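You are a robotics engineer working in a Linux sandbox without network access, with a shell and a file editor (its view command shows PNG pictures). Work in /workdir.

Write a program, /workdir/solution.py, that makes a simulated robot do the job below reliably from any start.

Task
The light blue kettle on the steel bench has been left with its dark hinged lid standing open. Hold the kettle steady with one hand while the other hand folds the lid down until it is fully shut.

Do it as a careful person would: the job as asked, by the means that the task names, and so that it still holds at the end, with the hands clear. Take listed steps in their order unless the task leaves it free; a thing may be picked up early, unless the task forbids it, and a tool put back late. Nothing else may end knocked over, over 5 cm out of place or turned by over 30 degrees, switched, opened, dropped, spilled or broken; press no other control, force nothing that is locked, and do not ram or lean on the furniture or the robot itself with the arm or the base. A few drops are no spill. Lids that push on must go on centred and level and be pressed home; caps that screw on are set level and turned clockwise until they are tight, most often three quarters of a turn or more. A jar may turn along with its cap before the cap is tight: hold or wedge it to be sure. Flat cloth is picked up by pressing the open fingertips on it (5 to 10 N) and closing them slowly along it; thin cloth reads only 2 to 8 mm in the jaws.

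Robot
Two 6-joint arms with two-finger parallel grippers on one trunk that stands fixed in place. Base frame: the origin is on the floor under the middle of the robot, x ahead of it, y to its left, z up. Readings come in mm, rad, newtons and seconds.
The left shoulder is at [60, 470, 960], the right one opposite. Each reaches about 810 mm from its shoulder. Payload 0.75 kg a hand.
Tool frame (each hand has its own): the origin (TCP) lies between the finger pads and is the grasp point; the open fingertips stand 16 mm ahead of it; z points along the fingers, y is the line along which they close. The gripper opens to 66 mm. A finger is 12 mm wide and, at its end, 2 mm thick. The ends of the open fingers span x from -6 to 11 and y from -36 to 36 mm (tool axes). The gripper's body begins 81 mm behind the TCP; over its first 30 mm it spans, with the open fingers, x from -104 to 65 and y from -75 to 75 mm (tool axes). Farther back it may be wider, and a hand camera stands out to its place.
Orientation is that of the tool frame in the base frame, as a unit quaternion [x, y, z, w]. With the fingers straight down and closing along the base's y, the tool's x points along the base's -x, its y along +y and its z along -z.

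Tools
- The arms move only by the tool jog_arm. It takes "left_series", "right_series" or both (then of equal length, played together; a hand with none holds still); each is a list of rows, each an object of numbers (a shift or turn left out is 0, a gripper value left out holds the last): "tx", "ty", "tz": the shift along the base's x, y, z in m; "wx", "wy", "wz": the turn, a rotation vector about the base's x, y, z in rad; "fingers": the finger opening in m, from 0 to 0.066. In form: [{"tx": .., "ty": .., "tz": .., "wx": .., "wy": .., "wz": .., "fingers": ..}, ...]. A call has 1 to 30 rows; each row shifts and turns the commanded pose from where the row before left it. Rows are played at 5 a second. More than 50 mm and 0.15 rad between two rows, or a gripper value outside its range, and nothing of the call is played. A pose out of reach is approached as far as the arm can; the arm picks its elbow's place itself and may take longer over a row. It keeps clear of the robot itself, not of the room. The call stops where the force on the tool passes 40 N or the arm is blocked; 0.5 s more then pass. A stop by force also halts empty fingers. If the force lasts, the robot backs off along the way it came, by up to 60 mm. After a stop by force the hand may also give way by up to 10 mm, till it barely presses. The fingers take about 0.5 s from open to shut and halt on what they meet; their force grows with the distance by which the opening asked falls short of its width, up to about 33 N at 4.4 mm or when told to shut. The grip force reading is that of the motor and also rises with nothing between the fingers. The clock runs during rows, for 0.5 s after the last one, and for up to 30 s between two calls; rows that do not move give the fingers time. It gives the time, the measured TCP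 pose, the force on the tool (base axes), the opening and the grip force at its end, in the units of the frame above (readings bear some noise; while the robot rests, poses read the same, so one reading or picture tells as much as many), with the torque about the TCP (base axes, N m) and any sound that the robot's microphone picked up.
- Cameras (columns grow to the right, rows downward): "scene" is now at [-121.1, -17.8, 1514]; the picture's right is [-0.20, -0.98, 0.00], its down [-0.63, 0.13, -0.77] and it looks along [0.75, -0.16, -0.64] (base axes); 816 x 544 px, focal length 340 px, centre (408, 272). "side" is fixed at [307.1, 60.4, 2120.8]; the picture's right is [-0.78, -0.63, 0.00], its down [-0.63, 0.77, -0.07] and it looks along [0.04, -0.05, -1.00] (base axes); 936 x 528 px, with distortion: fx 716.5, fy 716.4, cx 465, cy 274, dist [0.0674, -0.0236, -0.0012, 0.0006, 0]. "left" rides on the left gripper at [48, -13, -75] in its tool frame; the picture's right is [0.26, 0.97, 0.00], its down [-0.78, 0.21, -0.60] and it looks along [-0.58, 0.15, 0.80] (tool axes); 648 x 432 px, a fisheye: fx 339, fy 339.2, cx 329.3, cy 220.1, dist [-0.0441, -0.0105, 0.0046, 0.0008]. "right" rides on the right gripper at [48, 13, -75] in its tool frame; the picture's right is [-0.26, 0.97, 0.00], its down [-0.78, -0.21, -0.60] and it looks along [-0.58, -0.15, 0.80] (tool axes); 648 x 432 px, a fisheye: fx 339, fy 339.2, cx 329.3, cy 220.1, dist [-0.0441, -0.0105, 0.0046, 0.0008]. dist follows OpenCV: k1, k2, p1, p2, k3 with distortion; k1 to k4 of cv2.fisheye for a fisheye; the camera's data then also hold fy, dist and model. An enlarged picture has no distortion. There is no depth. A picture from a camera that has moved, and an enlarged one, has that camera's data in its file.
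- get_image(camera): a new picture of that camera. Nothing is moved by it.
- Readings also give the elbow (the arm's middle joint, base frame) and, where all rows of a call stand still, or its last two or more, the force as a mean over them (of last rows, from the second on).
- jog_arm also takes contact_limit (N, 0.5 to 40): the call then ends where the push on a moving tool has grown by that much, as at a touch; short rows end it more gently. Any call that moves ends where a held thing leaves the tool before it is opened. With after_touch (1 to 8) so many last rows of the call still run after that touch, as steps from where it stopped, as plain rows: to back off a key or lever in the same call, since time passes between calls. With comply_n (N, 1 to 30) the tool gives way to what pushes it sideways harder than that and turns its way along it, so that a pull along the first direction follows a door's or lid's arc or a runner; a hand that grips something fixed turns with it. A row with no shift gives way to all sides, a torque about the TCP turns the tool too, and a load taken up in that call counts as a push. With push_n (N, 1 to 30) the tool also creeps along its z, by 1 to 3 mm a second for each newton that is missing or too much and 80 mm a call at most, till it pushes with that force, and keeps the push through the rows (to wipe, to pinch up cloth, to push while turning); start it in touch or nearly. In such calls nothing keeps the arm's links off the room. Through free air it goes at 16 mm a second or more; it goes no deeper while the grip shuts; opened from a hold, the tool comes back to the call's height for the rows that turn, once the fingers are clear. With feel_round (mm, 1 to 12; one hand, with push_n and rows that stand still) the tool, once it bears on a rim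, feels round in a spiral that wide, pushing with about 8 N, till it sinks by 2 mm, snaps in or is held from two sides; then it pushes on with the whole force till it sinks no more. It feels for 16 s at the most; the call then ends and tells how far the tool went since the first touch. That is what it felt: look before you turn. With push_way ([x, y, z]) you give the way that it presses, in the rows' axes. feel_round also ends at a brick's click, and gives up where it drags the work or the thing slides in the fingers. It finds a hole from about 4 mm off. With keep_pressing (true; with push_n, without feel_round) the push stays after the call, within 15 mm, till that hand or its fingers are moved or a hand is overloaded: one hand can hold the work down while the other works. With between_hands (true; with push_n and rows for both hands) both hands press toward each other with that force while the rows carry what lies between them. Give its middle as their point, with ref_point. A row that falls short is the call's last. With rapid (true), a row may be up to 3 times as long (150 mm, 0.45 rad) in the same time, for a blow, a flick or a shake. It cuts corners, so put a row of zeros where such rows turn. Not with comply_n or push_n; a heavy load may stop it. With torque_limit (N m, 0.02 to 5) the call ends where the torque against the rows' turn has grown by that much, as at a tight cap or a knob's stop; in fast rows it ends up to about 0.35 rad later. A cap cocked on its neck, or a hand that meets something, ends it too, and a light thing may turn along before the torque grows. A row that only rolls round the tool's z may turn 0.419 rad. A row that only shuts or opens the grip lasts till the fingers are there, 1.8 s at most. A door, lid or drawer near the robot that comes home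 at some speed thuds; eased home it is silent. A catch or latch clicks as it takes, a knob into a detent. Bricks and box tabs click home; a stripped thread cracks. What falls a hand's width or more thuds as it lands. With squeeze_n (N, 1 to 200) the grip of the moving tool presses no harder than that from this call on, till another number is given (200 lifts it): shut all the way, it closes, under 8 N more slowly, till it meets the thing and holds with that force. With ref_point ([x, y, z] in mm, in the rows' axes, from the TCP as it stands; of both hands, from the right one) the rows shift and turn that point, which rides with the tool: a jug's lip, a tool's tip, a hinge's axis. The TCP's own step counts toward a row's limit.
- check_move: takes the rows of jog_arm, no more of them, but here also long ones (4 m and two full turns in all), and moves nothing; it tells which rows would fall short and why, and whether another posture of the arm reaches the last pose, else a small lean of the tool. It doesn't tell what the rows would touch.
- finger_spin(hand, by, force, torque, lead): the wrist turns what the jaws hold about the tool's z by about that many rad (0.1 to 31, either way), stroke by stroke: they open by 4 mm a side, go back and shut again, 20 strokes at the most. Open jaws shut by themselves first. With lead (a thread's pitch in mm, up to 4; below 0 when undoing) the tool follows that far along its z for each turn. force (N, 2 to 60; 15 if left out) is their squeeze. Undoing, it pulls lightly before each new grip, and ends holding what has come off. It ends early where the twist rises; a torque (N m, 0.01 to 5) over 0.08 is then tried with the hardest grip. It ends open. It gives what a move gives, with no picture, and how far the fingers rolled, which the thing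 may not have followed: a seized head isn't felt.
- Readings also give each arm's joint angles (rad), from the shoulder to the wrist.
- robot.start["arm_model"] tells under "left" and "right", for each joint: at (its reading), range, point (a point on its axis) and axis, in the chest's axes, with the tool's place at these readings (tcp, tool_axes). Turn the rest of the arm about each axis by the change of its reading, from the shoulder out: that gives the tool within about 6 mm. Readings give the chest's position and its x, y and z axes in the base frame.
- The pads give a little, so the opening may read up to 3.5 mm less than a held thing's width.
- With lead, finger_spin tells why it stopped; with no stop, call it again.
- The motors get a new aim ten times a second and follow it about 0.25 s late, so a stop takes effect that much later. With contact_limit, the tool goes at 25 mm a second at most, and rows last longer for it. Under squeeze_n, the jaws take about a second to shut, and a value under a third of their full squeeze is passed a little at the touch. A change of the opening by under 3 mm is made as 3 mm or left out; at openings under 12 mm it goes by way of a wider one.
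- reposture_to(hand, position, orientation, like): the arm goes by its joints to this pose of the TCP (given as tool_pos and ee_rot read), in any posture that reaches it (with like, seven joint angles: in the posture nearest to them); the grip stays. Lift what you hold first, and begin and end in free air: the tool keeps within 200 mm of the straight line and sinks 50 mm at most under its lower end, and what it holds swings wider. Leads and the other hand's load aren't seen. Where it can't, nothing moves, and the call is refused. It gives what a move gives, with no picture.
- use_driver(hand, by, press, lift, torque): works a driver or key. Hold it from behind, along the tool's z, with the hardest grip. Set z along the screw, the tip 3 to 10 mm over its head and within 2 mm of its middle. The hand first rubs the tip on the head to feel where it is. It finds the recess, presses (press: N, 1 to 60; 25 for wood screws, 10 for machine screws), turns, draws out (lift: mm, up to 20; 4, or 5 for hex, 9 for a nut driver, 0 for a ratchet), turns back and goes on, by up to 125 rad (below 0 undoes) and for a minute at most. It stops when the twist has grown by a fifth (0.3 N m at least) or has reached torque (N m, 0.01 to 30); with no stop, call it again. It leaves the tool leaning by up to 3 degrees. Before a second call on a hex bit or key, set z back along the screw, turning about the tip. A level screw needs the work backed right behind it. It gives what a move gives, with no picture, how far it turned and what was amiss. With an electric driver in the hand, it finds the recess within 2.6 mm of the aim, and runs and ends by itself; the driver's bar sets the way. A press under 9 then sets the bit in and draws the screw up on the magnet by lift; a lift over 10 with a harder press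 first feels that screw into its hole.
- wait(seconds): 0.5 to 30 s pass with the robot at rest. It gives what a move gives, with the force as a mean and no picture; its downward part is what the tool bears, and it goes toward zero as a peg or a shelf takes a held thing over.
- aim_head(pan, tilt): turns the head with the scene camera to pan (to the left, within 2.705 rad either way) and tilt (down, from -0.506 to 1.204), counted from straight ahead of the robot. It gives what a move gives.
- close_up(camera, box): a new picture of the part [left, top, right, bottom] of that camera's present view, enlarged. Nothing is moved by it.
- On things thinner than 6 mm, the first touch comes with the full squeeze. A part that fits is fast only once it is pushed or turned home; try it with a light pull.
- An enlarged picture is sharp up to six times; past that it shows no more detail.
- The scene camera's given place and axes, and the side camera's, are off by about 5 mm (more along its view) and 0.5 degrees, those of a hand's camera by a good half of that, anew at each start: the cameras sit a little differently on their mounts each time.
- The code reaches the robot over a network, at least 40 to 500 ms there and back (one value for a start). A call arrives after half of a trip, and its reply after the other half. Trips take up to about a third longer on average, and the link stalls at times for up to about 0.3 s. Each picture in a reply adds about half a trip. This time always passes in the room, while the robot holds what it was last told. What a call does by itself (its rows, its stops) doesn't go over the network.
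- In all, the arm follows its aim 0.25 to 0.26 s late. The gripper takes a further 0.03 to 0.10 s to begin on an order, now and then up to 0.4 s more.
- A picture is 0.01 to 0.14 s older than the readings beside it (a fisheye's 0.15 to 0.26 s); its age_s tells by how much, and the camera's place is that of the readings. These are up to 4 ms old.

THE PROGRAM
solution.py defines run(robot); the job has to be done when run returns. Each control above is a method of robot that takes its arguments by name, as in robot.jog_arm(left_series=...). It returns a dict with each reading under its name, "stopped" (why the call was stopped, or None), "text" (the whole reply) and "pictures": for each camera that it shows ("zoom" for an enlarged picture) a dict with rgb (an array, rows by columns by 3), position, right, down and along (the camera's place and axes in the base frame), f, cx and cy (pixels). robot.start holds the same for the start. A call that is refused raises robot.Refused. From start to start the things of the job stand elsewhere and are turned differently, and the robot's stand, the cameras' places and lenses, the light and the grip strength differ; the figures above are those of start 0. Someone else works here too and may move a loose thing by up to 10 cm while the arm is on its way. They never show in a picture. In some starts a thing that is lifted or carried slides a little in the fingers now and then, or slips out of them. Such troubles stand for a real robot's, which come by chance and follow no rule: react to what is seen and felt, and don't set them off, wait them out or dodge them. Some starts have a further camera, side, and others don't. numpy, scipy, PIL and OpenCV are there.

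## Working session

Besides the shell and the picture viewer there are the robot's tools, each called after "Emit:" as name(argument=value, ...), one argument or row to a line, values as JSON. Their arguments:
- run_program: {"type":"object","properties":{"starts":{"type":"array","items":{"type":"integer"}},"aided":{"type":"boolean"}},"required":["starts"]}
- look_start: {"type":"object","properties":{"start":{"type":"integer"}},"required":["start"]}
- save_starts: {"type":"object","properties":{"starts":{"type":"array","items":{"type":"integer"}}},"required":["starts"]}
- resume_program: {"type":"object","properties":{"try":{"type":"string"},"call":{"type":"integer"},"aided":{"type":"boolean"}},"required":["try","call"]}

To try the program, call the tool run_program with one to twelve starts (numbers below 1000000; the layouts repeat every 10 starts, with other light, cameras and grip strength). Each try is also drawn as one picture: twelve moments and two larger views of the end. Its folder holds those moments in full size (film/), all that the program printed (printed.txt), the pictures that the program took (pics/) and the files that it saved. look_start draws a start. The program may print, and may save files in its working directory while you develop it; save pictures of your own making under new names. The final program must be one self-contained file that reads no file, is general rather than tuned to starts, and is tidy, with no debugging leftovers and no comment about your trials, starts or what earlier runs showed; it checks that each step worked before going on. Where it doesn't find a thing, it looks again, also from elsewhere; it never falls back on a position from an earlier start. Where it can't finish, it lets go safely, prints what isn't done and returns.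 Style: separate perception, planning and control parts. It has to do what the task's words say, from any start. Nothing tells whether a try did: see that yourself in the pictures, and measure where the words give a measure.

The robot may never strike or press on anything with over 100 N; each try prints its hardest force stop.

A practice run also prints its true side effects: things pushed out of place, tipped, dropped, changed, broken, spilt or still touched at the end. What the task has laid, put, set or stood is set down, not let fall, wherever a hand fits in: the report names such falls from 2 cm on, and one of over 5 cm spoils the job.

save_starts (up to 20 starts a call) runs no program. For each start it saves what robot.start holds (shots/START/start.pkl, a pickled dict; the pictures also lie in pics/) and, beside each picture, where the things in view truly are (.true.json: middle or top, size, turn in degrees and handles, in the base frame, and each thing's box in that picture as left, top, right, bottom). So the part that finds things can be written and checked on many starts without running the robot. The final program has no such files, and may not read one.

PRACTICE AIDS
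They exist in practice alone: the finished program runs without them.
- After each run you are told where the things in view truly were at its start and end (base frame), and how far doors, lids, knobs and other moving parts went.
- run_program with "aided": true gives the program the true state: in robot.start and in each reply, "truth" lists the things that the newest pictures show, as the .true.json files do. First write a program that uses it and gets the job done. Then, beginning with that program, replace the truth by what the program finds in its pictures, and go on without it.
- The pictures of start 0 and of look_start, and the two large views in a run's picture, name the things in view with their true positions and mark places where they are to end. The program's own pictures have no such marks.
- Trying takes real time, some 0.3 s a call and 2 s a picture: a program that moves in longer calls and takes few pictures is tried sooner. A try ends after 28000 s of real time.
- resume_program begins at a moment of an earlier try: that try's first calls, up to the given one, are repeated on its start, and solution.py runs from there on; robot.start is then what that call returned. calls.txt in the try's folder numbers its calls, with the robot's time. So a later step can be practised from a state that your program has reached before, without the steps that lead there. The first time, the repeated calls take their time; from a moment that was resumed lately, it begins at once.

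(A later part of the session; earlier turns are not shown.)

```bash
cd /workdir; ls; ls my src; cat my/build.sh; wc -l src/*.py; cat src/a_models.py
```

```text
__pycache__
my
pics
runs
shots
solution.py
src
start0
my:
base.py
build.sh
bundle.pkl
bundle.py
devtail.py
feas.py
feasmap.py
lib.py
m_full.png
m_scene.png
m_side.png
montage.py
shapefit.py
showexp.py
showhand.py
showlog.py
t_false.py
t_hand.py
t_room.py
t_scene.py
z.png
z2.png

src:
a_models.py
b_perception.py
c_planning.py
d_control.py
#!/bin/bash
cd /workdir; cat src/[abcd]_*.py > solution.py
if [ -n "$1" ]; then echo "TRACE=$1" >> solution.py; cat my/devtail.py >> solution.py; fi
python3 -m py_compile solution.py
  216 src/a_models.py
  359 src/b_perception.py
  244 src/c_planning.py
  285 src/d_control.py
 1104 total
"""Hold the kettle by its handle with one hand and fold its lid shut with the other.

Lengths are in mm and angles in rad. The kettle's frame has its origin on the bench under
the body's axis, x toward the handle and z up. The lid's frame has its origin in the hinge
and the kettle's axes when the lid is shut.
"""
from dataclasses import dataclass, field, replace
from itertools import product

import cv2
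import numpy as np
from scipy.ndimage import gaussian_filter1d, map_coordinates, maximum_filter
from scipy.spatial.transform import Rotation

rad = np.radians
UP = np.array([0.0, 0.0, 1.0])


class Setback(Exception):
    """A step did not work out; the job may be taken up again."""


# ======================================================================================
# Geometry and the shapes of the kettle and the hand
# ======================================================================================

def turn(vector):
    """Rotation matrix of a rotation vector."""
    return Rotation.from_rotvec(vector).as_matrix()


def turn_about(axis, angle):
    """Rotation matrices about one of the three axes, for any array of angles."""
    i, j = (axis + 1) % 3, (axis + 2) % 3
    matrix = np.zeros(np.shape(angle) + (3, 3))
    matrix[..., axis, axis] = 1
    matrix[..., i, i] = matrix[..., j, j] = np.cos(angle)
    matrix[..., j, i], matrix[..., i, j] = np.sin(angle), -np.sin(angle)
    return matrix


def unit(vector):
    return vector / (np.linalg.norm(vector, axis=-1, keepdims=True) + 1e-12)


def pointing(azimuth, pitch):
    """Unit vector at this azimuth that dips by the pitch."""
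    return np.array([np.cos(azimuth) * np.cos(pitch), np.sin(azimuth) * np.cos(pitch), -np.sin(pitch)])


def tool_axes(along, closing):
    """Tool axes with the fingers along one direction, closing as nearly as can be along the other."""
    y = unit(closing - (closing @ along) * along)
    x = y[[1, 2, 0]] * along[[2, 0, 1]] - y[[2, 0, 1]] * along[[1, 2, 0]]
    return np.column_stack([x, y, along])


def prism_distance(*faces):
    """Signed distance to a solid, from the signed distances to its square-set faces."""
    faces = np.stack(np.broadcast_arrays(*faces))
    return np.linalg.norm(np.maximum(faces, 0), axis=0) + np.minimum(faces.max(axis=0), 0)


@dataclass
class Pose:
    position: np.ndarray
    axes: np.ndarray

    def to_base(self, points):
        return np.asarray(points, float) @ self.axes.T + self.position

    def to_local(self, points):
        return (points - self.position) @ self.axes

    def carry(self, other):
        """A pose given in this frame, in the frame that this one is given in."""
        return Pose(self.to_base(other.position), self.axes @ other.axes)

    def shifted(self, shift):
        return Pose(self.position + shift, self.axes)

    def backed(self, distance):
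        return self.shifted(-distance * self.axes[:, 2])

    def offset_to(self, other):
        """Shift and rotation vector that lead to the other pose."""
        return other.position - self.position, Rotation.from_matrix(other.axes @ self.axes.T).as_rotvec()


BENCH_Z = 900.0
BODY_Z = [18, 24, 50, 90, 140, 193.5, 196]
BODY_RADIUS = [77.5, 77.4, 75.5, 70.9, 65.4, 58.8, 56.5]
RIM_Z = 196.0
HANDLE_X, HANDLE_RADIUS = 123.5, 11.0
HINGE = np.array([61.7, 0.0, 199.3])
LID_RADIUS, LID_LENGTH = 58.3, 104.0
LID_UNDERSIDE, LID_TOP = -7.0, 8.0
KNOB_X = -74.7
LID_OPEN = rad(82)

FINGERTIP = 16.0
FINGER_X = 2.5
WIDE_OPEN = 66.0


def lid_frame(angle):
    return Pose(HINGE, turn_about(1, angle))


@dataclass
class Kettle(Pose):
    lid: float = LID_OPEN

    @property
    def yaw(self):
        return np.arctan2(self.axes[1, 0], self.axes[0, 0])

    def apart(self, other):
        """How far the body or the handle lies from that of the other estimate."""
        marks = [[0, 0, 130], [HANDLE_X, 0, 130]]
        return np.linalg.norm(self.to_base(marks) - other.to_base(marks), axis=1).max()


def body_distance(points):
    """Distance of points in the kettle's frame from its body, spout and handle."""
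    x, y, z = np.moveaxis(points, -1, 0)
    body = prism_distance(np.hypot(x, y) - np.interp(z, BODY_Z, BODY_RADIUS), z - RIM_Z)
    spout = np.linalg.norm(points - [-69, 0, 184], axis=-1) - 14
    loop = prism_distance(np.abs(x - 62) - 33, np.abs(z - 111.5) - 40.5) - 29
    return np.minimum.reduce([body, spout, np.hypot(loop, y) - HANDLE_RADIUS])


def lid_distance(points, angle):
    """Distance of points in the kettle's frame from its lid and knob."""
    local = lid_frame(angle).to_local(points)
    x, y, z = np.moveaxis(local, -1, 0)
    outline = np.maximum(np.hypot(x + HINGE[0], y) - LID_RADIUS, -x - LID_LENGTH)
    plate = prism_distance(outline, np.maximum(z - LID_TOP, LID_UNDERSIDE - z))
    return np.minimum(plate, np.linalg.norm(local - [KNOB_X, 0, 18], axis=-1) - 13)


def finger_spheres(opening):
    """Spheres (x, y, z, radius) in the tool frame that cover both wedge-shaped fingers."""
    z = np.array([14, 9, 3, -5, -14, -25, -38, -52, -66])
    radius = np.interp(-z, [-14, 5, 35, 55], [2, 5.5, 10.5, 12.5])
    spread = np.interp(-z, [-14, 55, 66], [4, 16, 10])
    middle = np.interp(-z, [-14, 55], [FINGER_X, 0])
    return np.vstack([np.c_[middle + edge * spread, side * (opening / 2 + radius), z, radius]
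                      for side in (-1, 1) for edge in (-1, 0, 1)])


def palm_spheres(side):
    """Spheres in the tool frame that cover the rail, the wrist, the bracket and the camera."""
    camera_y = -13 if side == "left" else 13
    rail = [(x, y, -102, 23) for x in (-9, 9) for y in (-50, -25, 0, 25, 50)]
    wrist = [(0, 0, -135, 31), (0, 0, -168, 31), (0, 0, -200, 36)]
    bracket = [(-48, 0, -122, 22), (-82, 0, -110, 31)]
    return np.array(rail + wrist + bracket + [(28, camera_y, -82, 9), (50, camera_y, -79, 17)], float)


class ArmModel:
    """Kinematics of one arm. A posture is: waist, upper arm's lean, elbow, forearm roll,
    wrist bend, tool roll."""

    LOWEST = np.array([-2.0, -1.4, 0.4, -2.85, 0.25, -2.85])
    HIGHEST = np.array([2.0, 1.15, 2.7, 2.85, 2.05, 2.85])

    def __init__(self, side, start):
        model = start["arm_model"][side]
        shoulder, elbow, wrist = (np.array(model["point"][i]) for i in (1, 3, 5))
        self.side = side
        self.shoulder = shoulder + start["chest position"]
        self.upper, self.fore, self.tool = np.linalg.norm(
            [elbow - shoulder, wrist - elbow, model["tcp"] - wrist], axis=1)

    def postures(self, poses):
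        """Elbow-up postures for these poses; one out of reach gives a straight elbow."""
        axes = np.array([pose.axes for pose in poses])
        wrist = np.array([pose.position for pose in poses]) - self.tool * axes[:, :, 2] - self.shoulder
        reach = np.linalg.norm(wrist, axis=1)
        waist = np.arctan2(wrist[:, 1], wrist[:, 0])
        elbow = np.arccos(np.clip((reach**2 - self.upper**2 - self.fore**2) / (2 * self.upper * self.fore), -1, 1))
        lean = np.arccos(wrist[:, 2] / reach) - np.arctan2(self.fore * np.sin(elbow),
                                                           self.upper + self.fore * np.cos(elbow))
        rest = (turn_about(2, waist) @ turn_about(1, lean + elbow)).transpose(0, 2, 1) @ axes
        return np.c_[waist, lean, elbow, np.arctan2(rest[:, 1, 2], rest[:, 0, 2]),
                     np.arccos(np.clip(rest[:, 2, 2], -1, 1)), np.arctan2(rest[:, 2, 1], -rest[:, 2, 0])]

    def _links(self, postures):
        waist, lean, elbow, roll, bend, spin = postures.T
        upper = turn_about(2, waist) @ turn_about(1, lean)
        fore = upper @ turn_about(1, elbow)
        axes = fore @ turn_about(2, roll) @ turn_about(1, bend) @ turn_about(2, spin)
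        elbows = self.shoulder + self.upper * upper[:, :, 2]
        wrists = elbows + self.fore * fore[:, :, 2]
        return elbows, wrists, wrists + self.tool * axes[:, :, 2], axes

    def poses(self, postures):
        return [Pose(*pose) for pose in zip(*self._links(postures)[2:])]

    def spheres(self, postures, opening):
        """Centres (posture, sphere, 3) and radii of the fingers, the palm and the forearm, in this order."""
        elbows, wrists, tcps, axes = self._links(postures)
        hand = np.vstack([finger_spheres(opening), palm_spheres(self.side)])
        along = np.linspace(0, 0.88, 8)[:, None]
        forearm = elbows[:, None] + along * (wrists - elbows)[:, None]
        centres = np.concatenate([hand[:, :3] @ axes.transpose(0, 2, 1) + tcps[:, None], forearm], axis=1)
        return centres, np.r_[hand[:, 3], np.full(len(along), 36.0)]

    def joint_room(self, postures):
        """Least margin to the working limits along a path; negative also where a joint would jump."""
        if len(postures) > 1 and np.abs(np.diff(postures, axis=0)).max() > 1.5:
            return -1.0
        return min((postures - self.LOWEST).min(), (self.HIGHEST - postures).min())
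```

```bash
cd /workdir; cat src/b_perception.py
```

```text
# ======================================================================================
# Perception
# ======================================================================================

EMPTY, BLUE, DARK, MIXED = range(4)
GOOD_AGREEMENT, SURE_AGREEMENT = 0.5, 0.65


class View:
    """A picture with its camera, its colour cues and the parts that the robot hides."""

    def __init__(self, picture, robot_spheres=None):
        self.camera = Pose(np.array(picture["position"], float),
                           np.column_stack([picture["right"], picture["down"], picture["along"]]))
        self.focal = np.array([picture["f"], picture.get("fy", picture["f"])])
        self.centre = np.array([picture["cx"], picture["cy"]])
        self.fisheye = picture["dist"] if picture.get("model") == "fisheye" else None
        self.shape = picture["rgb"].shape[:2]

        red, green, blue = np.moveaxis(cv2.GaussianBlur(picture["rgb"].astype(np.float32), (0, 0), 0.8), -1, 0)
        total = (green + blue) / 2 + red + 10
        tint = ((green + blue) / 2 - red) / total
        tint -= np.percentile(tint[total > 40], 40)
        self.blue = np.clip((tint - 0.06) / 0.07, 0, 1)
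        self.chroma = np.clip(tint * total / cv2.GaussianBlur(total, (0, 0), 10) / 0.18, -0.3, 1.3)
        level = np.median(green[self.blue == 1]) if (self.blue == 1).any() else green.mean()
        self.light = np.log(((red + green) / 2 + 8) / level)
        self.shade = np.log(np.minimum((red + green) / 2, 170) + 15)
        self.dark = np.clip((-0.45 - self.light) / 0.35, 0, 1) * (1 - self.blue)
        self.clear = self._clear_of(robot_spheres)

    def _bend(self, angle):
        return angle * np.polyval([*self.fisheye[::-1], 1], angle**2)

    def project(self, points):
        local = self.camera.to_local(points)
        if self.fisheye is None:
            scale = 1 / np.maximum(local[..., 2], 1)
        else:
            radius = np.hypot(local[..., 0], local[..., 1]) + 1e-9
            scale = self._bend(np.minimum(np.arctan2(radius, local[..., 2]), 1.7)) / radius
        return local[..., :2] * scale[..., None] * self.focal + self.centre

    def rays(self, pixels):
        flat = (pixels - self.centre) / self.focal
        depth = np.ones(flat.shape[:-1] + (1,))
        if self.fisheye is not None:
            radius = np.linalg.norm(flat, axis=-1, keepdims=True) + 1e-9
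            angles = np.linspace(0, 1.5, 200)
            depth = radius / np.tan(np.interp(radius, self._bend(angles), angles))
        return unit(np.concatenate([flat, depth], axis=-1)) @ self.camera.axes.T

    def _clear_of(self, spheres):
        """1 where the picture shows the room, 0 on the robot and beyond the lens's circle."""
        height, width = self.shape
        rays = self.rays(np.dstack(np.meshgrid(np.arange(2, width, 4), np.arange(2, height, 4))))
        clear = rays @ self.camera.axes[:, 2] > 0.53 * (self.fisheye is not None)
        if spheres is not None:
            offsets = spheres[0] - self.camera.position
            ranges = np.linalg.norm(offsets, axis=1)
            sines = spheres[1] / ranges + 0.018
            outside = sines < 1
            clear &= (rays @ unit(offsets[outside]).T < np.sqrt(1 - sines[outside]**2)).all(axis=-1)
        return cv2.resize(clear.astype(np.float32), (width, height), interpolation=cv2.INTER_NEAREST)

    def sample(self, cue, pixels):
        return map_coordinates(cue, [pixels[..., 1], pixels[..., 0]], order=1, mode="constant")

    def pixels_per_mm(self, point):
        return self.focal[0] / np.linalg.norm(point - self.camera.position)


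def lathe(profile, count):
    """Grid of points on the surface of revolution with this profile of (radius, z)."""
    around = np.linspace(-np.pi, np.pi, count + 1)
    radius, z = np.array(profile, float).T[:, :, None]
    return np.stack(np.broadcast_arrays(radius * np.cos(around), radius * np.sin(around), z), axis=-1)


class KettleMesh:
    """The kettle's surface as small quadrilaterals, each with the colour it is seen in."""

    def __init__(self):
        wall = self._wall()
        mouth = np.stack([wall[-1] * [size, size, 1] for size in (1, 0.7, 0.35, 0)])
        foot = lathe([(74, 0), (BODY_RADIUS[0], BODY_Z[0])], 48)
        fixed = [(foot, DARK), (wall[:-1], BLUE), (wall[-2:], MIXED), (mouth, MIXED), (self._handle(), DARK)]
        knob = lathe([(5.1, 9), (5.1, 17.3), (10.4, 19.3), (11.9, 24.2), (9.7, 26.8), (0, 27.3)], 12) + [KNOB_X, 0, 0]
        parts = [(self._quads(grid), colour) for grid, colour in fixed + [(self._plate(), DARK), (knob, DARK)]]
        self.quads = np.concatenate([quads for quads, _ in parts])
        self.colours = np.concatenate([np.full(len(quads), colour) for quads, colour in parts])
        self.on_lid = np.arange(len(self.quads)) >= sum(len(quads) for quads, _ in parts[:len(fixed)])

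    @staticmethod
    def _quads(grid):
        return np.stack([grid[:-1, :-1], grid[1:, :-1], grid[1:, 1:], grid[:-1, 1:]], axis=2).reshape(-1, 4, 3)

    @staticmethod
    def _wall():
        z = [BODY_Z[0], 24, 50, 70, 90, 110, 130, 150, 165, 175, 185, BODY_Z[-2], RIM_Z]
        grid = lathe(np.c_[np.interp(z, BODY_Z, BODY_RADIUS), z], 60)
        from_spout = np.arctan2(grid[..., 1], -grid[..., 0])
        spout = 23.2 * np.clip((grid[..., 2] - 149) / (RIM_Z - 149), 0, 1)**2 * np.exp(-(from_spout / 0.3)**2)
        grid[..., :2] += spout[..., None] * unit(grid[..., :2])
        return grid

    @staticmethod
    def _handle():
        bend = np.linspace(0, np.pi / 2, 5)
        upper = np.c_[92.7 + 29 * np.sin(bend), 153 + 29 * np.cos(bend)]
        lower = np.c_[94.8 + 30.5 * np.cos(bend), 75.3 - 30.5 * np.sin(bend)]
        line = np.vstack([np.linspace([62, 178], upper[0], 4)[:-1], upper,
                          np.linspace(upper[-1], lower[0], 7)[1:-1], lower, np.linspace(lower[-1], [75, 38.4], 4)[1:]])
        tangent = unit(np.gradient(line, axis=0))
        ring = HANDLE_RADIUS * np.exp(1j * np.linspace(0, 2 * np.pi, 13))
        return np.stack(np.broadcast_arrays(line[:, :1] - tangent[:, 1:] * ring.real, ring.imag,
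                                            line[:, 1:] + tangent[:, :1] * ring.real), axis=-1)

    @staticmethod
    def _plate():
        plug = [(0, LID_UNDERSIDE), (0.5, LID_UNDERSIDE), (0.88, LID_UNDERSIDE), (0.91, -0.8)]
        grid = lathe(plug + [(0.99, -0.8), (1, 1), (0.96, 3.4), (0.85, 5.7), (0.5, 8.6), (0, 9.4)], 40)
        to_flat = (LID_LENGTH - HINGE[0]) / np.maximum(-unit(grid[1, :, :2])[:, :1], 1e-3)
        grid[..., :2] *= np.minimum(LID_RADIUS, to_flat)
        return grid - [HINGE[0], 0, 0]

    def placed(self, kettle):
        quads = self.quads.copy()
        quads[self.on_lid] = lid_frame(kettle.lid).to_base(quads[self.on_lid])
        return kettle.to_base(quads)

    def render(self, view, kettle, shrink=1):
        """Pictures of the nearest quadrilateral's number and colour, and all their middles."""
        quads = self.placed(kettle)
        middles = quads.mean(axis=1)
        corners = np.round(((view.project(quads) + 0.5) / shrink - 0.5) * 8).clip(-3e4, 3e4).astype(np.int32)
        numbers = np.full([size // shrink for size in view.shape], -1, np.int32)
        for number in np.argsort(-np.linalg.norm(middles - view.camera.position, axis=1)).tolist():
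            cv2.fillConvexPoly(numbers, corners[number], number, cv2.LINE_8, 3)
        return numbers, np.where(numbers >= 0, self.colours[numbers], EMPTY), middles


MESH = KettleMesh()


def nearest_edges(view, cue, reverse, pixels, normals, reach):
    """Offsets (pixels) along the normals to the likeliest rise of the cue, and its steepness.

    A fall counts too, weighted by `reverse`.
    """
    steps = np.arange(-reach - 3, reach + 3.1, 0.5)
    lines = pixels[:, None] + steps[:, None] * normals[:, None]
    slopes = 2 * gaussian_filter1d(view.sample(cue, lines), 2, axis=1, order=1)
    slopes = np.maximum(slopes, -reverse * slopes) * view.sample(view.clear, lines)
    best = (np.minimum(slopes, 0.3) * np.exp(-0.5 * (steps / reach)**2) + 0.1 * slopes)[:, 4:-4].argmax(axis=1) + 4
    for _ in range(3):
        before, peak, after = (slopes[np.arange(len(best)), best + shift] for shift in (-1, 0, 1))
        between = (after - before) / np.maximum(4 * peak - 2 * before - 2 * after, 1e-6)
        offsets = steps[best] + 0.5 * np.clip(between, -1, 1)
        best = np.clip(best + (after > peak) - (before > peak), 1, len(steps) - 2)
    return offsets, peak


def outline_offsets(view, rendering, reach):
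    """Follow the model's outlines and find the picture's edge next to each of their pixels.

    Gives, for each pixel, its point on the model, its normal, the length (mm) that it spans,
    the edge's offset (mm) along the normal and whether there is an edge within about `reach` mm.
    """
    numbers, colours, middles = rendering
    ranges = np.linalg.norm(middles - view.camera.position, axis=1)
    found = []
    for colour, cue, reverse, least_step in ((BLUE, -view.chroma, 0, 0.07), (DARK, view.shade, 0.6, 0.04),
                                             (MIXED, view.shade, 0.6, 0.04)):
        area = (colours == colour).astype(np.uint8)
        rows, columns = np.nonzero(area - cv2.erode(area, cv2.getStructuringElement(cv2.MORPH_CROSS, (3, 3))))
        soft = cv2.GaussianBlur(area.astype(np.float32), (0, 0), 1.5)
        normals = -unit(np.column_stack([cv2.Sobel(soft, -1, *order)[rows, columns] for order in ((1, 0), (0, 1))]))
        pixels = np.c_[columns, rows]
        beyond = tuple(np.clip(np.round(pixels + 2.5 * normals).astype(int)[:, ::-1], 0, np.array(view.shape) - 1).T)
        usable = colours[beyond] != BLUE if colour == BLUE else colours[beyond] == EMPTY
        usable &= view.sample(view.clear, pixels + 3 * normals) * view.sample(view.clear, pixels - 3 * normals) > 0.5
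        inner, outer = numbers[rows, columns][usable], numbers[beyond][usable]
        quads = np.where((outer >= 0) & (ranges[outer] < ranges[inner] - 3), outer, inner)
        spans = ranges[quads] / view.focal[0]
        reach_pixels = np.clip(reach / spans.mean(), 2.5, 50) if len(spans) else 2.5
        offsets, steepness = nearest_edges(view, cue, reverse, pixels[usable], normals[usable], reach_pixels)
        found.append((quads, normals[usable], spans, offsets * spans, steepness > least_step))
    return [np.concatenate(column) for column in zip(*found)]


def adjusted(kettle, pivot, change):
    """The kettle shifted by change[:3] and turned about the pivot by change[3:]."""
    rotation = turn(change[3:])
    return Kettle(pivot + rotation @ (kettle.position - pivot) + change[:3], rotation @ kettle.axes, kettle.lid)


def fit_outline(view, expected, pivot, spreads, change, reaches):
    """Fit the model's outlines to the picture's edges, near the expected kettle.

    `spreads` are the likely sizes of the six changes that `adjusted` takes; the edges are
    sought within each of the `reaches` (mm) in turn. Gives the change, starting from this one.
    """
    prior = np.diag(1 / np.square(spreads))
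    for reach in reaches:
        rendering = MESH.render(view, adjusted(expected, pivot, change))
        quads, normals, spans, offsets, seen = outline_offsets(view, rendering, reach)
        points, normals, spans, offsets = rendering[2][quads[seen]], normals[seen], spans[seen], offsets[seen]
        motions = [*np.eye(3), *(np.cross(axis, points - pivot - change[:3]) for axis in np.eye(3))]
        pixels = view.project(points)
        slopes = np.column_stack([((view.project(points + 1e-3 * motion) - pixels) * normals).sum(axis=1) * spans / 1e-3
                                  for motion in motions])
        step = np.zeros(6)
        for _ in range(4):
            weights = 0.04 * spans / (1 + ((offsets - slopes @ step) / max(0.7, 0.3 * reach))**2)
            step = np.linalg.solve(slopes.T @ (slopes * weights[:, None]) + prior,
                                   slopes.T @ (weights * offsets) - prior @ change)
        change = change + step
    return change


def match_colours(view, kettle, reach):
    """Slide the model over the picture by up to `reach` pixels; the best agreement and its shift."""
    shrink = 4
    _, colours, _ = MESH.render(view, kettle, shrink)
    margin, total = int(reach / shrink) + 1, 0
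    for colour, reward in ((BLUE, 2 * view.blue - 1), (DARK, 1.5 * view.dark - 1), (MIXED, -0.7 * view.blue)):
        small = cv2.resize(reward * view.clear, colours.shape[::-1], interpolation=cv2.INTER_AREA)
        total += cv2.matchTemplate(np.pad(small, margin), (colours == colour).astype(np.float32), cv2.TM_CCORR)
    row, column = np.unravel_index(total.argmax(), total.shape)
    return total.max(), shrink * (np.array([column, row]) - margin)


def evidence(view, kettle):
    """Lengths (mm) of the model's outline that do and do not lie on an edge of the picture,
    and the areas (mm2) of its surface that do and do not have the right colour."""
    scale = view.pixels_per_mm(kettle.to_base([30, 0, 130]))
    rendering = MESH.render(view, kettle)
    _, _, spans, offsets, seen = outline_offsets(view, rendering, 3)
    on_edge = seen & (np.abs(offsets) < np.maximum(1.5 * spans, 1.6))
    blue, dark = ((rendering[1] == colour) * view.clear / scale**2 for colour in (BLUE, DARK))
    right, wrong = (blue * view.blue).sum(), (blue * (1 - view.blue) + dark * view.blue).sum()
    return spans[on_edge].sum(), spans[~on_edge].sum(), right, wrong


def agreement(view, kettle):
    """From 0 to 1: how well the picture bears out this kettle."""
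    on_edge, off_edge, right, wrong = evidence(view, kettle)
    return on_edge / (on_edge + off_edge + 30) * np.sqrt(right / (right + wrong + 100))


def support(view, kettle):
    """How much of the picture this kettle explains; for choosing among guesses."""
    on_edge, off_edge, right, wrong = evidence(view, kettle)
    return on_edge - 0.6 * off_edge + 0.02 * (right - wrong)


def bench_grid(x_range, y_range, step):
    x, y = np.meshgrid(np.arange(*x_range, step), np.arange(*y_range, step))
    return np.dstack([x, y, np.full(x.shape, BENCH_Z)])


def blue_body_places(view, count=3):
    """The places on the bench where a body of the kettle's size and colour is likeliest."""
    grid = bench_grid((230, 760), (-520, 520), 8.0)
    toward = view.camera.position - grid
    facing = turn_about(2, np.arctan2(toward[..., 1], toward[..., 0]))

    def blueness(marks):
        radius, around, z = np.array(list(marks), float).T
        points = np.c_[radius * np.cos(around), radius * np.sin(around), z]
        pixels = view.project(points @ facing.swapaxes(-1, -2) + grid[:, :, None])
        return view.sample(view.blue * view.clear, pixels).mean(axis=-1)

    heights = np.linspace(28, 182, 7)
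    inside = [(np.interp(z, BODY_Z, BODY_RADIUS), around, z) for z in heights for around in np.linspace(-1.1, 1.1, 7)]
    outside = [(np.interp(z, BODY_Z, BODY_RADIUS) + 10, around, z) for z in heights for around in (-1.5, 1.5)]
    outside += [(radius, around, z) for radius, z in ((78, 5), (48, RIM_Z)) for around in np.linspace(-1, 1, 7)]
    score = blueness(inside) - blueness(outside)
    peaks = (score == maximum_filter(score, 15)) & (score > 0.25)
    return grid[peaks][np.argsort(-score[peaks])[:count]]


def fit_standing(view, kettle, reaches=(8, 5, 3, 2)):
    """Refine a kettle that stands upright on the bench."""
    spreads = [40, 40, 3, 0.004, 0.004, 0.3]
    upright = Kettle(np.r_[kettle.position[:2], BENCH_Z], turn_about(2, kettle.yaw), kettle.lid)
    fit = adjusted(upright, upright.position, fit_outline(view, upright, upright.position, spreads, np.zeros(6), reaches))
    return Kettle(fit.position, turn_about(2, fit.yaw), kettle.lid)


def find_kettle(view, place):
    """The kettle near this place, whichever way it and its lid are turned."""
    middle = place + 110 * UP
    guesses = [Kettle(place, turn_about(2, yaw), lid) for lid in (LID_OPEN, 0.0) for yaw in rad(np.arange(0, 360, 12))]
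    _, shift, guess = max(((*match_colours(view, guess, 25 * view.pixels_per_mm(middle)), guess) for guess in guesses),
                          key=lambda match: match[0])
    ray = view.rays(view.project(middle) + shift)
    seen_at = view.camera.position + ray * (middle[2] - view.camera.position[2]) / ray[2]
    body = fit_standing(view, replace(guess, position=place + seen_at - middle))
    fits = [fit_standing(view, replace(guess, position=body.position), (9, 5)) for guess in guesses]
    fits = [fit_standing(view, fit) for fit in sorted(fits, key=lambda fit: -support(view, fit))[:4]]
    return max(fits, key=lambda fit: support(view, fit))


def fit_from_hand(view, expected, tcp, known):
    """How a hand's readings are off, from its own picture of the kettle, and the agreement.

    The result is the shift and the turn about the TCP that carry the expected kettle to
    where the readings put it. It is sought near the `known` one, and widely if that fails.
    """
    def fitted(start, reaches):
        return fit_outline(view, expected, tcp, [14, 14, 14, 0.06, 0.06, 0.06], start, reaches)

    def ranked(changes):
        return sorted(changes, key=lambda change: -support(view, adjusted(expected, tcp, change)))

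    best = known
    for sideways in ([0], [-14, 0, 14], [-32, -16, 0, 16, 32]):
        shifts = np.array(list(product(sideways, sideways, (-14, 0, 14))), float) @ view.camera.axes.T
        rough = ranked(fitted(known + np.r_[shift, 0, 0, 0], (12, 9, 6, 4)) for shift in shifts)[:3]
        best = ranked(fitted(start, (5, 4, 3, 2, 1.5)) for start in rough + [best])[0]
        fit = agreement(view, adjusted(expected, tcp, best))
        if fit > SURE_AGREEMENT:
            break
    return best, fit


def find_dark_shape(view, inner, outer, grid):
    """The place of the grid from which each inner point is darker than its outer one, or None."""
    pixels = [view.project(np.array(points) + grid[:, :, None]) for points in (inner, outer)]
    shown = view.sample(view.clear, pixels[0]) * view.sample(view.clear, pixels[1])
    contrast = np.clip(view.sample(view.light, pixels[1]) - view.sample(view.light, pixels[0]), -0.3, 0.6)
    score = (shown * (contrast + 0.3 * view.sample(view.dark, pixels[0]) - 0.2)).mean(axis=-1)
    return grid.reshape(-1, 3)[score.argmax()] if score.max() > 0.2 else None


def find_microwave(view):
    """Lowest and highest corner of a box round the microwave and its handle, or None."""
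    depth, width, foot, top = 330, 460, 12, 275
    marks = [((0, -y, foot), (0, 0, 1)) for y in np.linspace(20, width - 20, 14)]
    marks += [((depth, -y, top), (-2.5, 0, 0)) for y in np.linspace(20, width - 20, 10)]
    marks += [((x, 0, top), (0, -1, 0)) for x in np.linspace(170, depth - 30, 5)]
    marks += [((x, -width, top), (0, 1.5, 0)) for x in np.linspace(30, depth - 30, 5)]
    marks += [((0, -width, z), (0, 1, 0)) for z in np.linspace(40, top - 20, 5)]
    edge, inward = np.array(marks, float).swapaxes(0, 1)
    corner = find_dark_shape(view, edge + 13 * inward, edge - 13 * inward, bench_grid((480, 800), (-350, 300), 6.0))
    return None if corner is None else (corner + [-10, -width, 0], corner + [depth, 0, top])


def find_soup_kettle(view):
    """Middle of the soup kettle's foot, from its dark dial, knob and side grip, or None."""
    ring = np.c_[np.zeros(8), np.cos(np.arange(8) * np.pi / 4), np.sin(np.arange(8) * np.pi / 4)]
    dial, knob, grip = np.array([-162, 0, 58]), np.array([0, 0, 352]), np.array([0, -177, 265])
    inner = np.vstack([dial + 22 * ring, knob + 8 * ring, grip + 5 * ring])
    outer = np.vstack([dial + 52 * ring, knob + 36 * ring, grip + 38 * ring])
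    return find_dark_shape(view, inner, outer, bench_grid((560, 900), (50, 700), 4.0))
```

```bash
cd /workdir; cat src/c_planning.py
```

```text
# ======================================================================================
# Planning
# ======================================================================================

STAND_OFF = 95.0
LID_EDGE = np.array([-74.0, 57.3])
LID_OVERLAP = 22.0
LID_PLAY = 7.0
RIM_GAP = 3.0
FINGER_SPHERES = len(finger_spheres(0))


@dataclass
class Surroundings:
    """What the arms keep clear of besides the kettle."""
    boxes: list = field(default_factory=list)
    drums: list = field(default_factory=list)

    def distance(self, points, kettle):
        """Crockery and food are not mapped: the arms stay above their height all over the bench."""
        x, y, z = np.moveaxis(points, -1, 0)
        from_kettle = np.hypot(x - kettle.position[0], y - kettle.position[1])
        distances = [z - BENCH_Z - np.interp(from_kettle, [300, 380], [65, 125])]
        for low, high in self.boxes:
            distances.append(prism_distance(*np.moveaxis(np.maximum(low - points, points - high), -1, 0)))
        for centre, radius, top in self.drums:
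            distances.append(prism_distance(np.hypot(x - centre[0], y - centre[1]) - radius, z - top))
        return np.minimum.reduce(distances)


def spheres_apart(first, second):
    """Least gap between two sets of spheres, each given as centres and radii."""
    (a, a_radii), (b, b_radii) = first, second
    gaps = np.linalg.norm(a[:, :, None] - b.reshape(-1, 3), axis=-1)
    return (gaps - a_radii[:, None] - np.tile(b_radii, len(b))).min()


@dataclass
class Hold:
    """A grip on the upright part of the handle; the poses are in the kettle's frame."""
    side: str
    azimuth: float
    pitch: float
    height: float
    opening: float

    @property
    def grip(self):
        along = pointing(np.pi + self.azimuth, self.pitch)
        axes = tool_axes(along, np.array([-along[1], along[0], 0]))
        return Pose(np.array([HANDLE_X, 0, self.height]) + 3 * along, axes)

    @property
    def look(self):
        return self.grip.backed(STAND_OFF)


@dataclass
class Fold:
    """A way to take the lid's side edge between the fingers, lower it and press it home.

    The fingers' azimuth and pitch pass from `first` at the open lid to `last` at the shut
    one; `flip` tells which finger is the lower. The poses are in the kettle's frame.
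    """
    side: str
    first: np.ndarray
    last: np.ndarray
    flip: int

    def _along(self, angle):
        return pointing(*(self.last + (self.first - self.last) * angle / LID_OPEN))

    def slant(self, angle):
        """Angle between the fingers and the lid's plane."""
        return np.arcsin(self._along(angle) @ lid_frame(angle).axes[:, 2])

    @property
    def edge(self):
        """The point of the lid's frame where its edge passes between the fingers."""
        return np.array([LID_EDGE[0], -np.sign(np.sin(self.last[0])) * LID_EDGE[1], 0])

    @property
    def opening(self):
        """Just wide enough for the lid never to be clamped."""
        slant = max(abs(self.slant(angle)) for angle in (LID_OPEN, LID_OPEN / 2, 0))
        return LID_OVERLAP * np.tan(slant) + (LID_TOP - LID_UNDERSIDE) / np.cos(slant) + LID_PLAY

    def bearing(self, angle, opening, overlap=LID_OVERLAP):
        """The pose in which the lid, at this angle, lies on the lower finger."""
        lid, along, slant = lid_frame(angle), self._along(angle), self.slant(angle)
        axes = tool_axes(along, self.flip * lid.axes[:, 2])
        lower = min(0, -max(overlap, 0) * np.tan(slant)) + LID_UNDERSIDE / np.cos(slant)
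        offset = [-FINGER_X, self.flip * (lower + opening / 2), overlap - FINGERTIP]
        return Pose(lid.to_base(self.edge) + axes @ offset, axes)

    @property
    def straddle(self):
        """The open lid stands midway between the fingers."""
        return self.bearing(LID_OPEN, self.opening - LID_PLAY)

    @property
    def look(self):
        return self.straddle.backed(STAND_OFF)

    def lowering(self, step=rad(4)):
        """Poses along the lid's arc, until the lower finger is just over the rim."""
        first, last = LID_OPEN - rad(6), self._over_rim(LID_OVERLAP)
        opening = self.opening
        return [self.bearing(angle, opening) for angle in np.linspace(first, last, int((first - last) / step) + 2)]

    def drawing_out(self):
        """Poses in which the lid sinks on the tapering finger as that is drawn from under it."""
        return [self.bearing(self._over_rim(overlap), self.opening, overlap) for overlap in (18, 12, 6, 0, -10, -25)]

    @staticmethod
    def _over_rim(overlap):
        """The lid's angle on a lower finger that clears the rim."""
        thickness = np.interp(overlap, [0, LID_OVERLAP], [3, 12])
        return (RIM_Z + RIM_GAP + thickness - HINGE[2] - LID_UNDERSIDE) / -LID_EDGE[0]

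    @property
    def press(self):
        """The shut fingertips touch the shut lid beside its knob."""
        axes = tool_axes(pointing(self.last[0], rad(32)), self.flip * UP)
        spot = HINGE + [-78, np.sign(self.edge[1]) * 32, LID_TOP]
        return Pose(spot - axes @ [FINGER_X, 0, FINGERTIP], axes)

    @property
    def beside(self):
        """Above and beside the shut lid, where the hand waits before and after the press."""
        return self.press.backed(55).shifted(15 * UP)


class Planner:
    """Chooses hands, grips and routes that are in reach and keep clear of everything."""

    def __init__(self, arms, surroundings):
        self.arms, self.surroundings = arms, surroundings

    def _clearances(self, spheres, kettle):
        """Gaps (posture, sphere) to the surroundings and the kettle's body, and the centres in its frame."""
        centres, radii = spheres
        local = kettle.to_local(centres)
        return self.surroundings.distance(centres, kettle) - radii, body_distance(local) - radii, local

    def _rate_hold(self, hold, kettle):
        arm, grip = self.arms[hold.side], kettle.carry(hold.grip)
        postures = arm.postures([grip.backed(back) for back in np.linspace(0, STAND_OFF, 6)])
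        room = arm.joint_room(postures)
        if room < 0:
            return None
        centres, radii = arm.spheres(postures, hold.opening)
        around, body, local = self._clearances((centres, radii), kettle)
        lid = min((lid_distance(local, angle) - radii).min() for angle in (LID_OPEN, LID_OPEN / 2, 0))
        gap = min(around.min(), body.min(), lid - 10)
        if gap < 5:
            return None
        merit = min(gap, 16) + 0.2 * min(around.min(), 40) + 25 * min(room, 0.3) + 0.3 * hold.opening
        merit -= 4 * hold.azimuth**2 + 12 * abs(hold.pitch - rad(25)) + 0.05 * abs(hold.height - 130)
        return merit, hold, (centres[:1], radii)

    def _rate_fold(self, fold, kettle):
        slant = max(abs(fold.slant(LID_OPEN)), abs(fold.slant(0)))
        arm = self.arms[fold.side]
        if slant > rad(57) or arm.joint_room(arm.postures([kettle.carry(fold.straddle)])) < 0:
            return None
        arc = fold.lowering(rad(15))
        path = [fold.look, fold.straddle, *arc, fold.drawing_out()[-1], fold.beside, fold.press]
        postures = arm.postures([kettle.carry(pose) for pose in path])
        room = arm.joint_room(postures)
        if room < 0:
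            return None
        centres, radii = arm.spheres(postures, fold.opening)
        around, body, local = self._clearances((centres, radii), kettle)
        palm = slice(FINGER_SPHERES, None)
        lid = (lid_distance(local[:2], LID_OPEN) - radii)[:, palm]
        gap = min(around.min(), body[:, palm].min(), lid.min())
        if gap < 8:
            return None
        askew = abs(abs(np.angle(np.exp(1j * fold.last[0]))) - rad(85))
        sees_body = fold.straddle.axes[2, 0] > 0
        merit = 0.5 * min(gap, 30) + 25 * min(room, 0.3) + 8 * sees_body
        merit -= 30 * slant**2 + 12 * askew**2 + 1.5 * np.abs(np.diff(postures, axis=0)).sum(axis=0).max()
        return merit, fold, (centres, radii)

    def _holds(self, side, kettle):
        options = product(rad(np.arange(-120, 121, 10)), rad([5, 15, 25, 35, 45, 55]), [115, 130, 145], [42, 58])
        return self._ranked(self._rate_hold(Hold(side, *option), kettle) for option in options)

    def _folds(self, side, kettle):
        azimuths = [edge * azimuth for edge in (-1, 1) for azimuth in range(26, 147, 8)]
        options = product(azimuths, [0, 12, 24, 36], [-20, 0, 20], [4, 12], [-1, 1])
        folds = (Fold(side, rad([azimuth, pitch]), rad([azimuth + swing, last_pitch]), flip)
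                 for azimuth, pitch, swing, last_pitch, flip in options)
        return self._ranked(self._rate_fold(fold, kettle) for fold in folds)

    @staticmethod
    def _ranked(rated):
        return sorted(filter(None, rated), key=lambda option: -option[0])

    def choose(self, kettle):
        """The best pair of a hold and a fold in which the two arms stay apart."""
        best, best_merit = None, -np.inf
        for holder, folder in (("left", "right"), ("right", "left")):
            holds = self._holds(holder, kettle)[:25]
            folds = self._folds(folder, kettle)[:40] if holds else []
            for (hold_merit, hold, held), (fold_merit, fold, swept) in product(holds, folds):
                if hold_merit + fold_merit > best_merit:
                    gap = spheres_apart(held, swept)
                    merit = hold_merit + fold_merit - 0.3 * max(0, 50 - gap)
                    if gap > 25 and merit > best_merit:
                        best, best_merit = (hold, fold), merit
        if best is None:
            raise Setback("no way to reach both the handle and the lid")
        return best

    def route(self, side, start, goal, kettle, other_arm):
        """Poses through free air, straight in the joints or by way of one raised pose."""
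        arm = self.arms[side]
        first, last = arm.postures([start, goal])
        inward = unit((arm.shoulder - goal.position) * [1, 1, 0])
        middle = arm.poses((first + last)[None] / 2)[0]
        vias = [pose.shifted(rise * UP + pull * inward) for pose in (goal, middle, start)
                for rise in (0, 60, 130) for pull in (0, 70, 150)]
        best, best_merit = None, -np.inf
        for via in arm.postures(vias):
            if arm.joint_room(via[None]) < -0.1:
                continue
            legs = [np.linspace(a, b, int(np.abs(b - a).max() / 0.06) + 2) for a, b in ((first, via), (via, last))]
            postures = np.vstack([legs[0], legs[1][1:]])
            centres, radii = arm.spheres(postures, WIDE_OPEN)
            around, body, local = self._clearances((centres, radii), kettle)
            lid = lid_distance(local, kettle.lid) - radii
            gaps = np.minimum(around, np.minimum(body, lid) - 15).min(axis=1)
            gap = min(gaps.min(), spheres_apart((centres[::2], radii), other_arm) - 15)
            length = np.linalg.norm(np.diff(centres[:, 0], axis=0), axis=1).sum()
            merit = min(gap, 45) + 0.3 * np.minimum(gaps, 60).mean() - 0.04 * length - 0.1 * len(postures)
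            if gap > min(5, gaps[0] - 3) and merit > best_merit:
                best, best_merit = postures, merit
        if best is None:
            raise Setback(f"no free way for the {side} arm")
        return arm.poses(best[1:])
```

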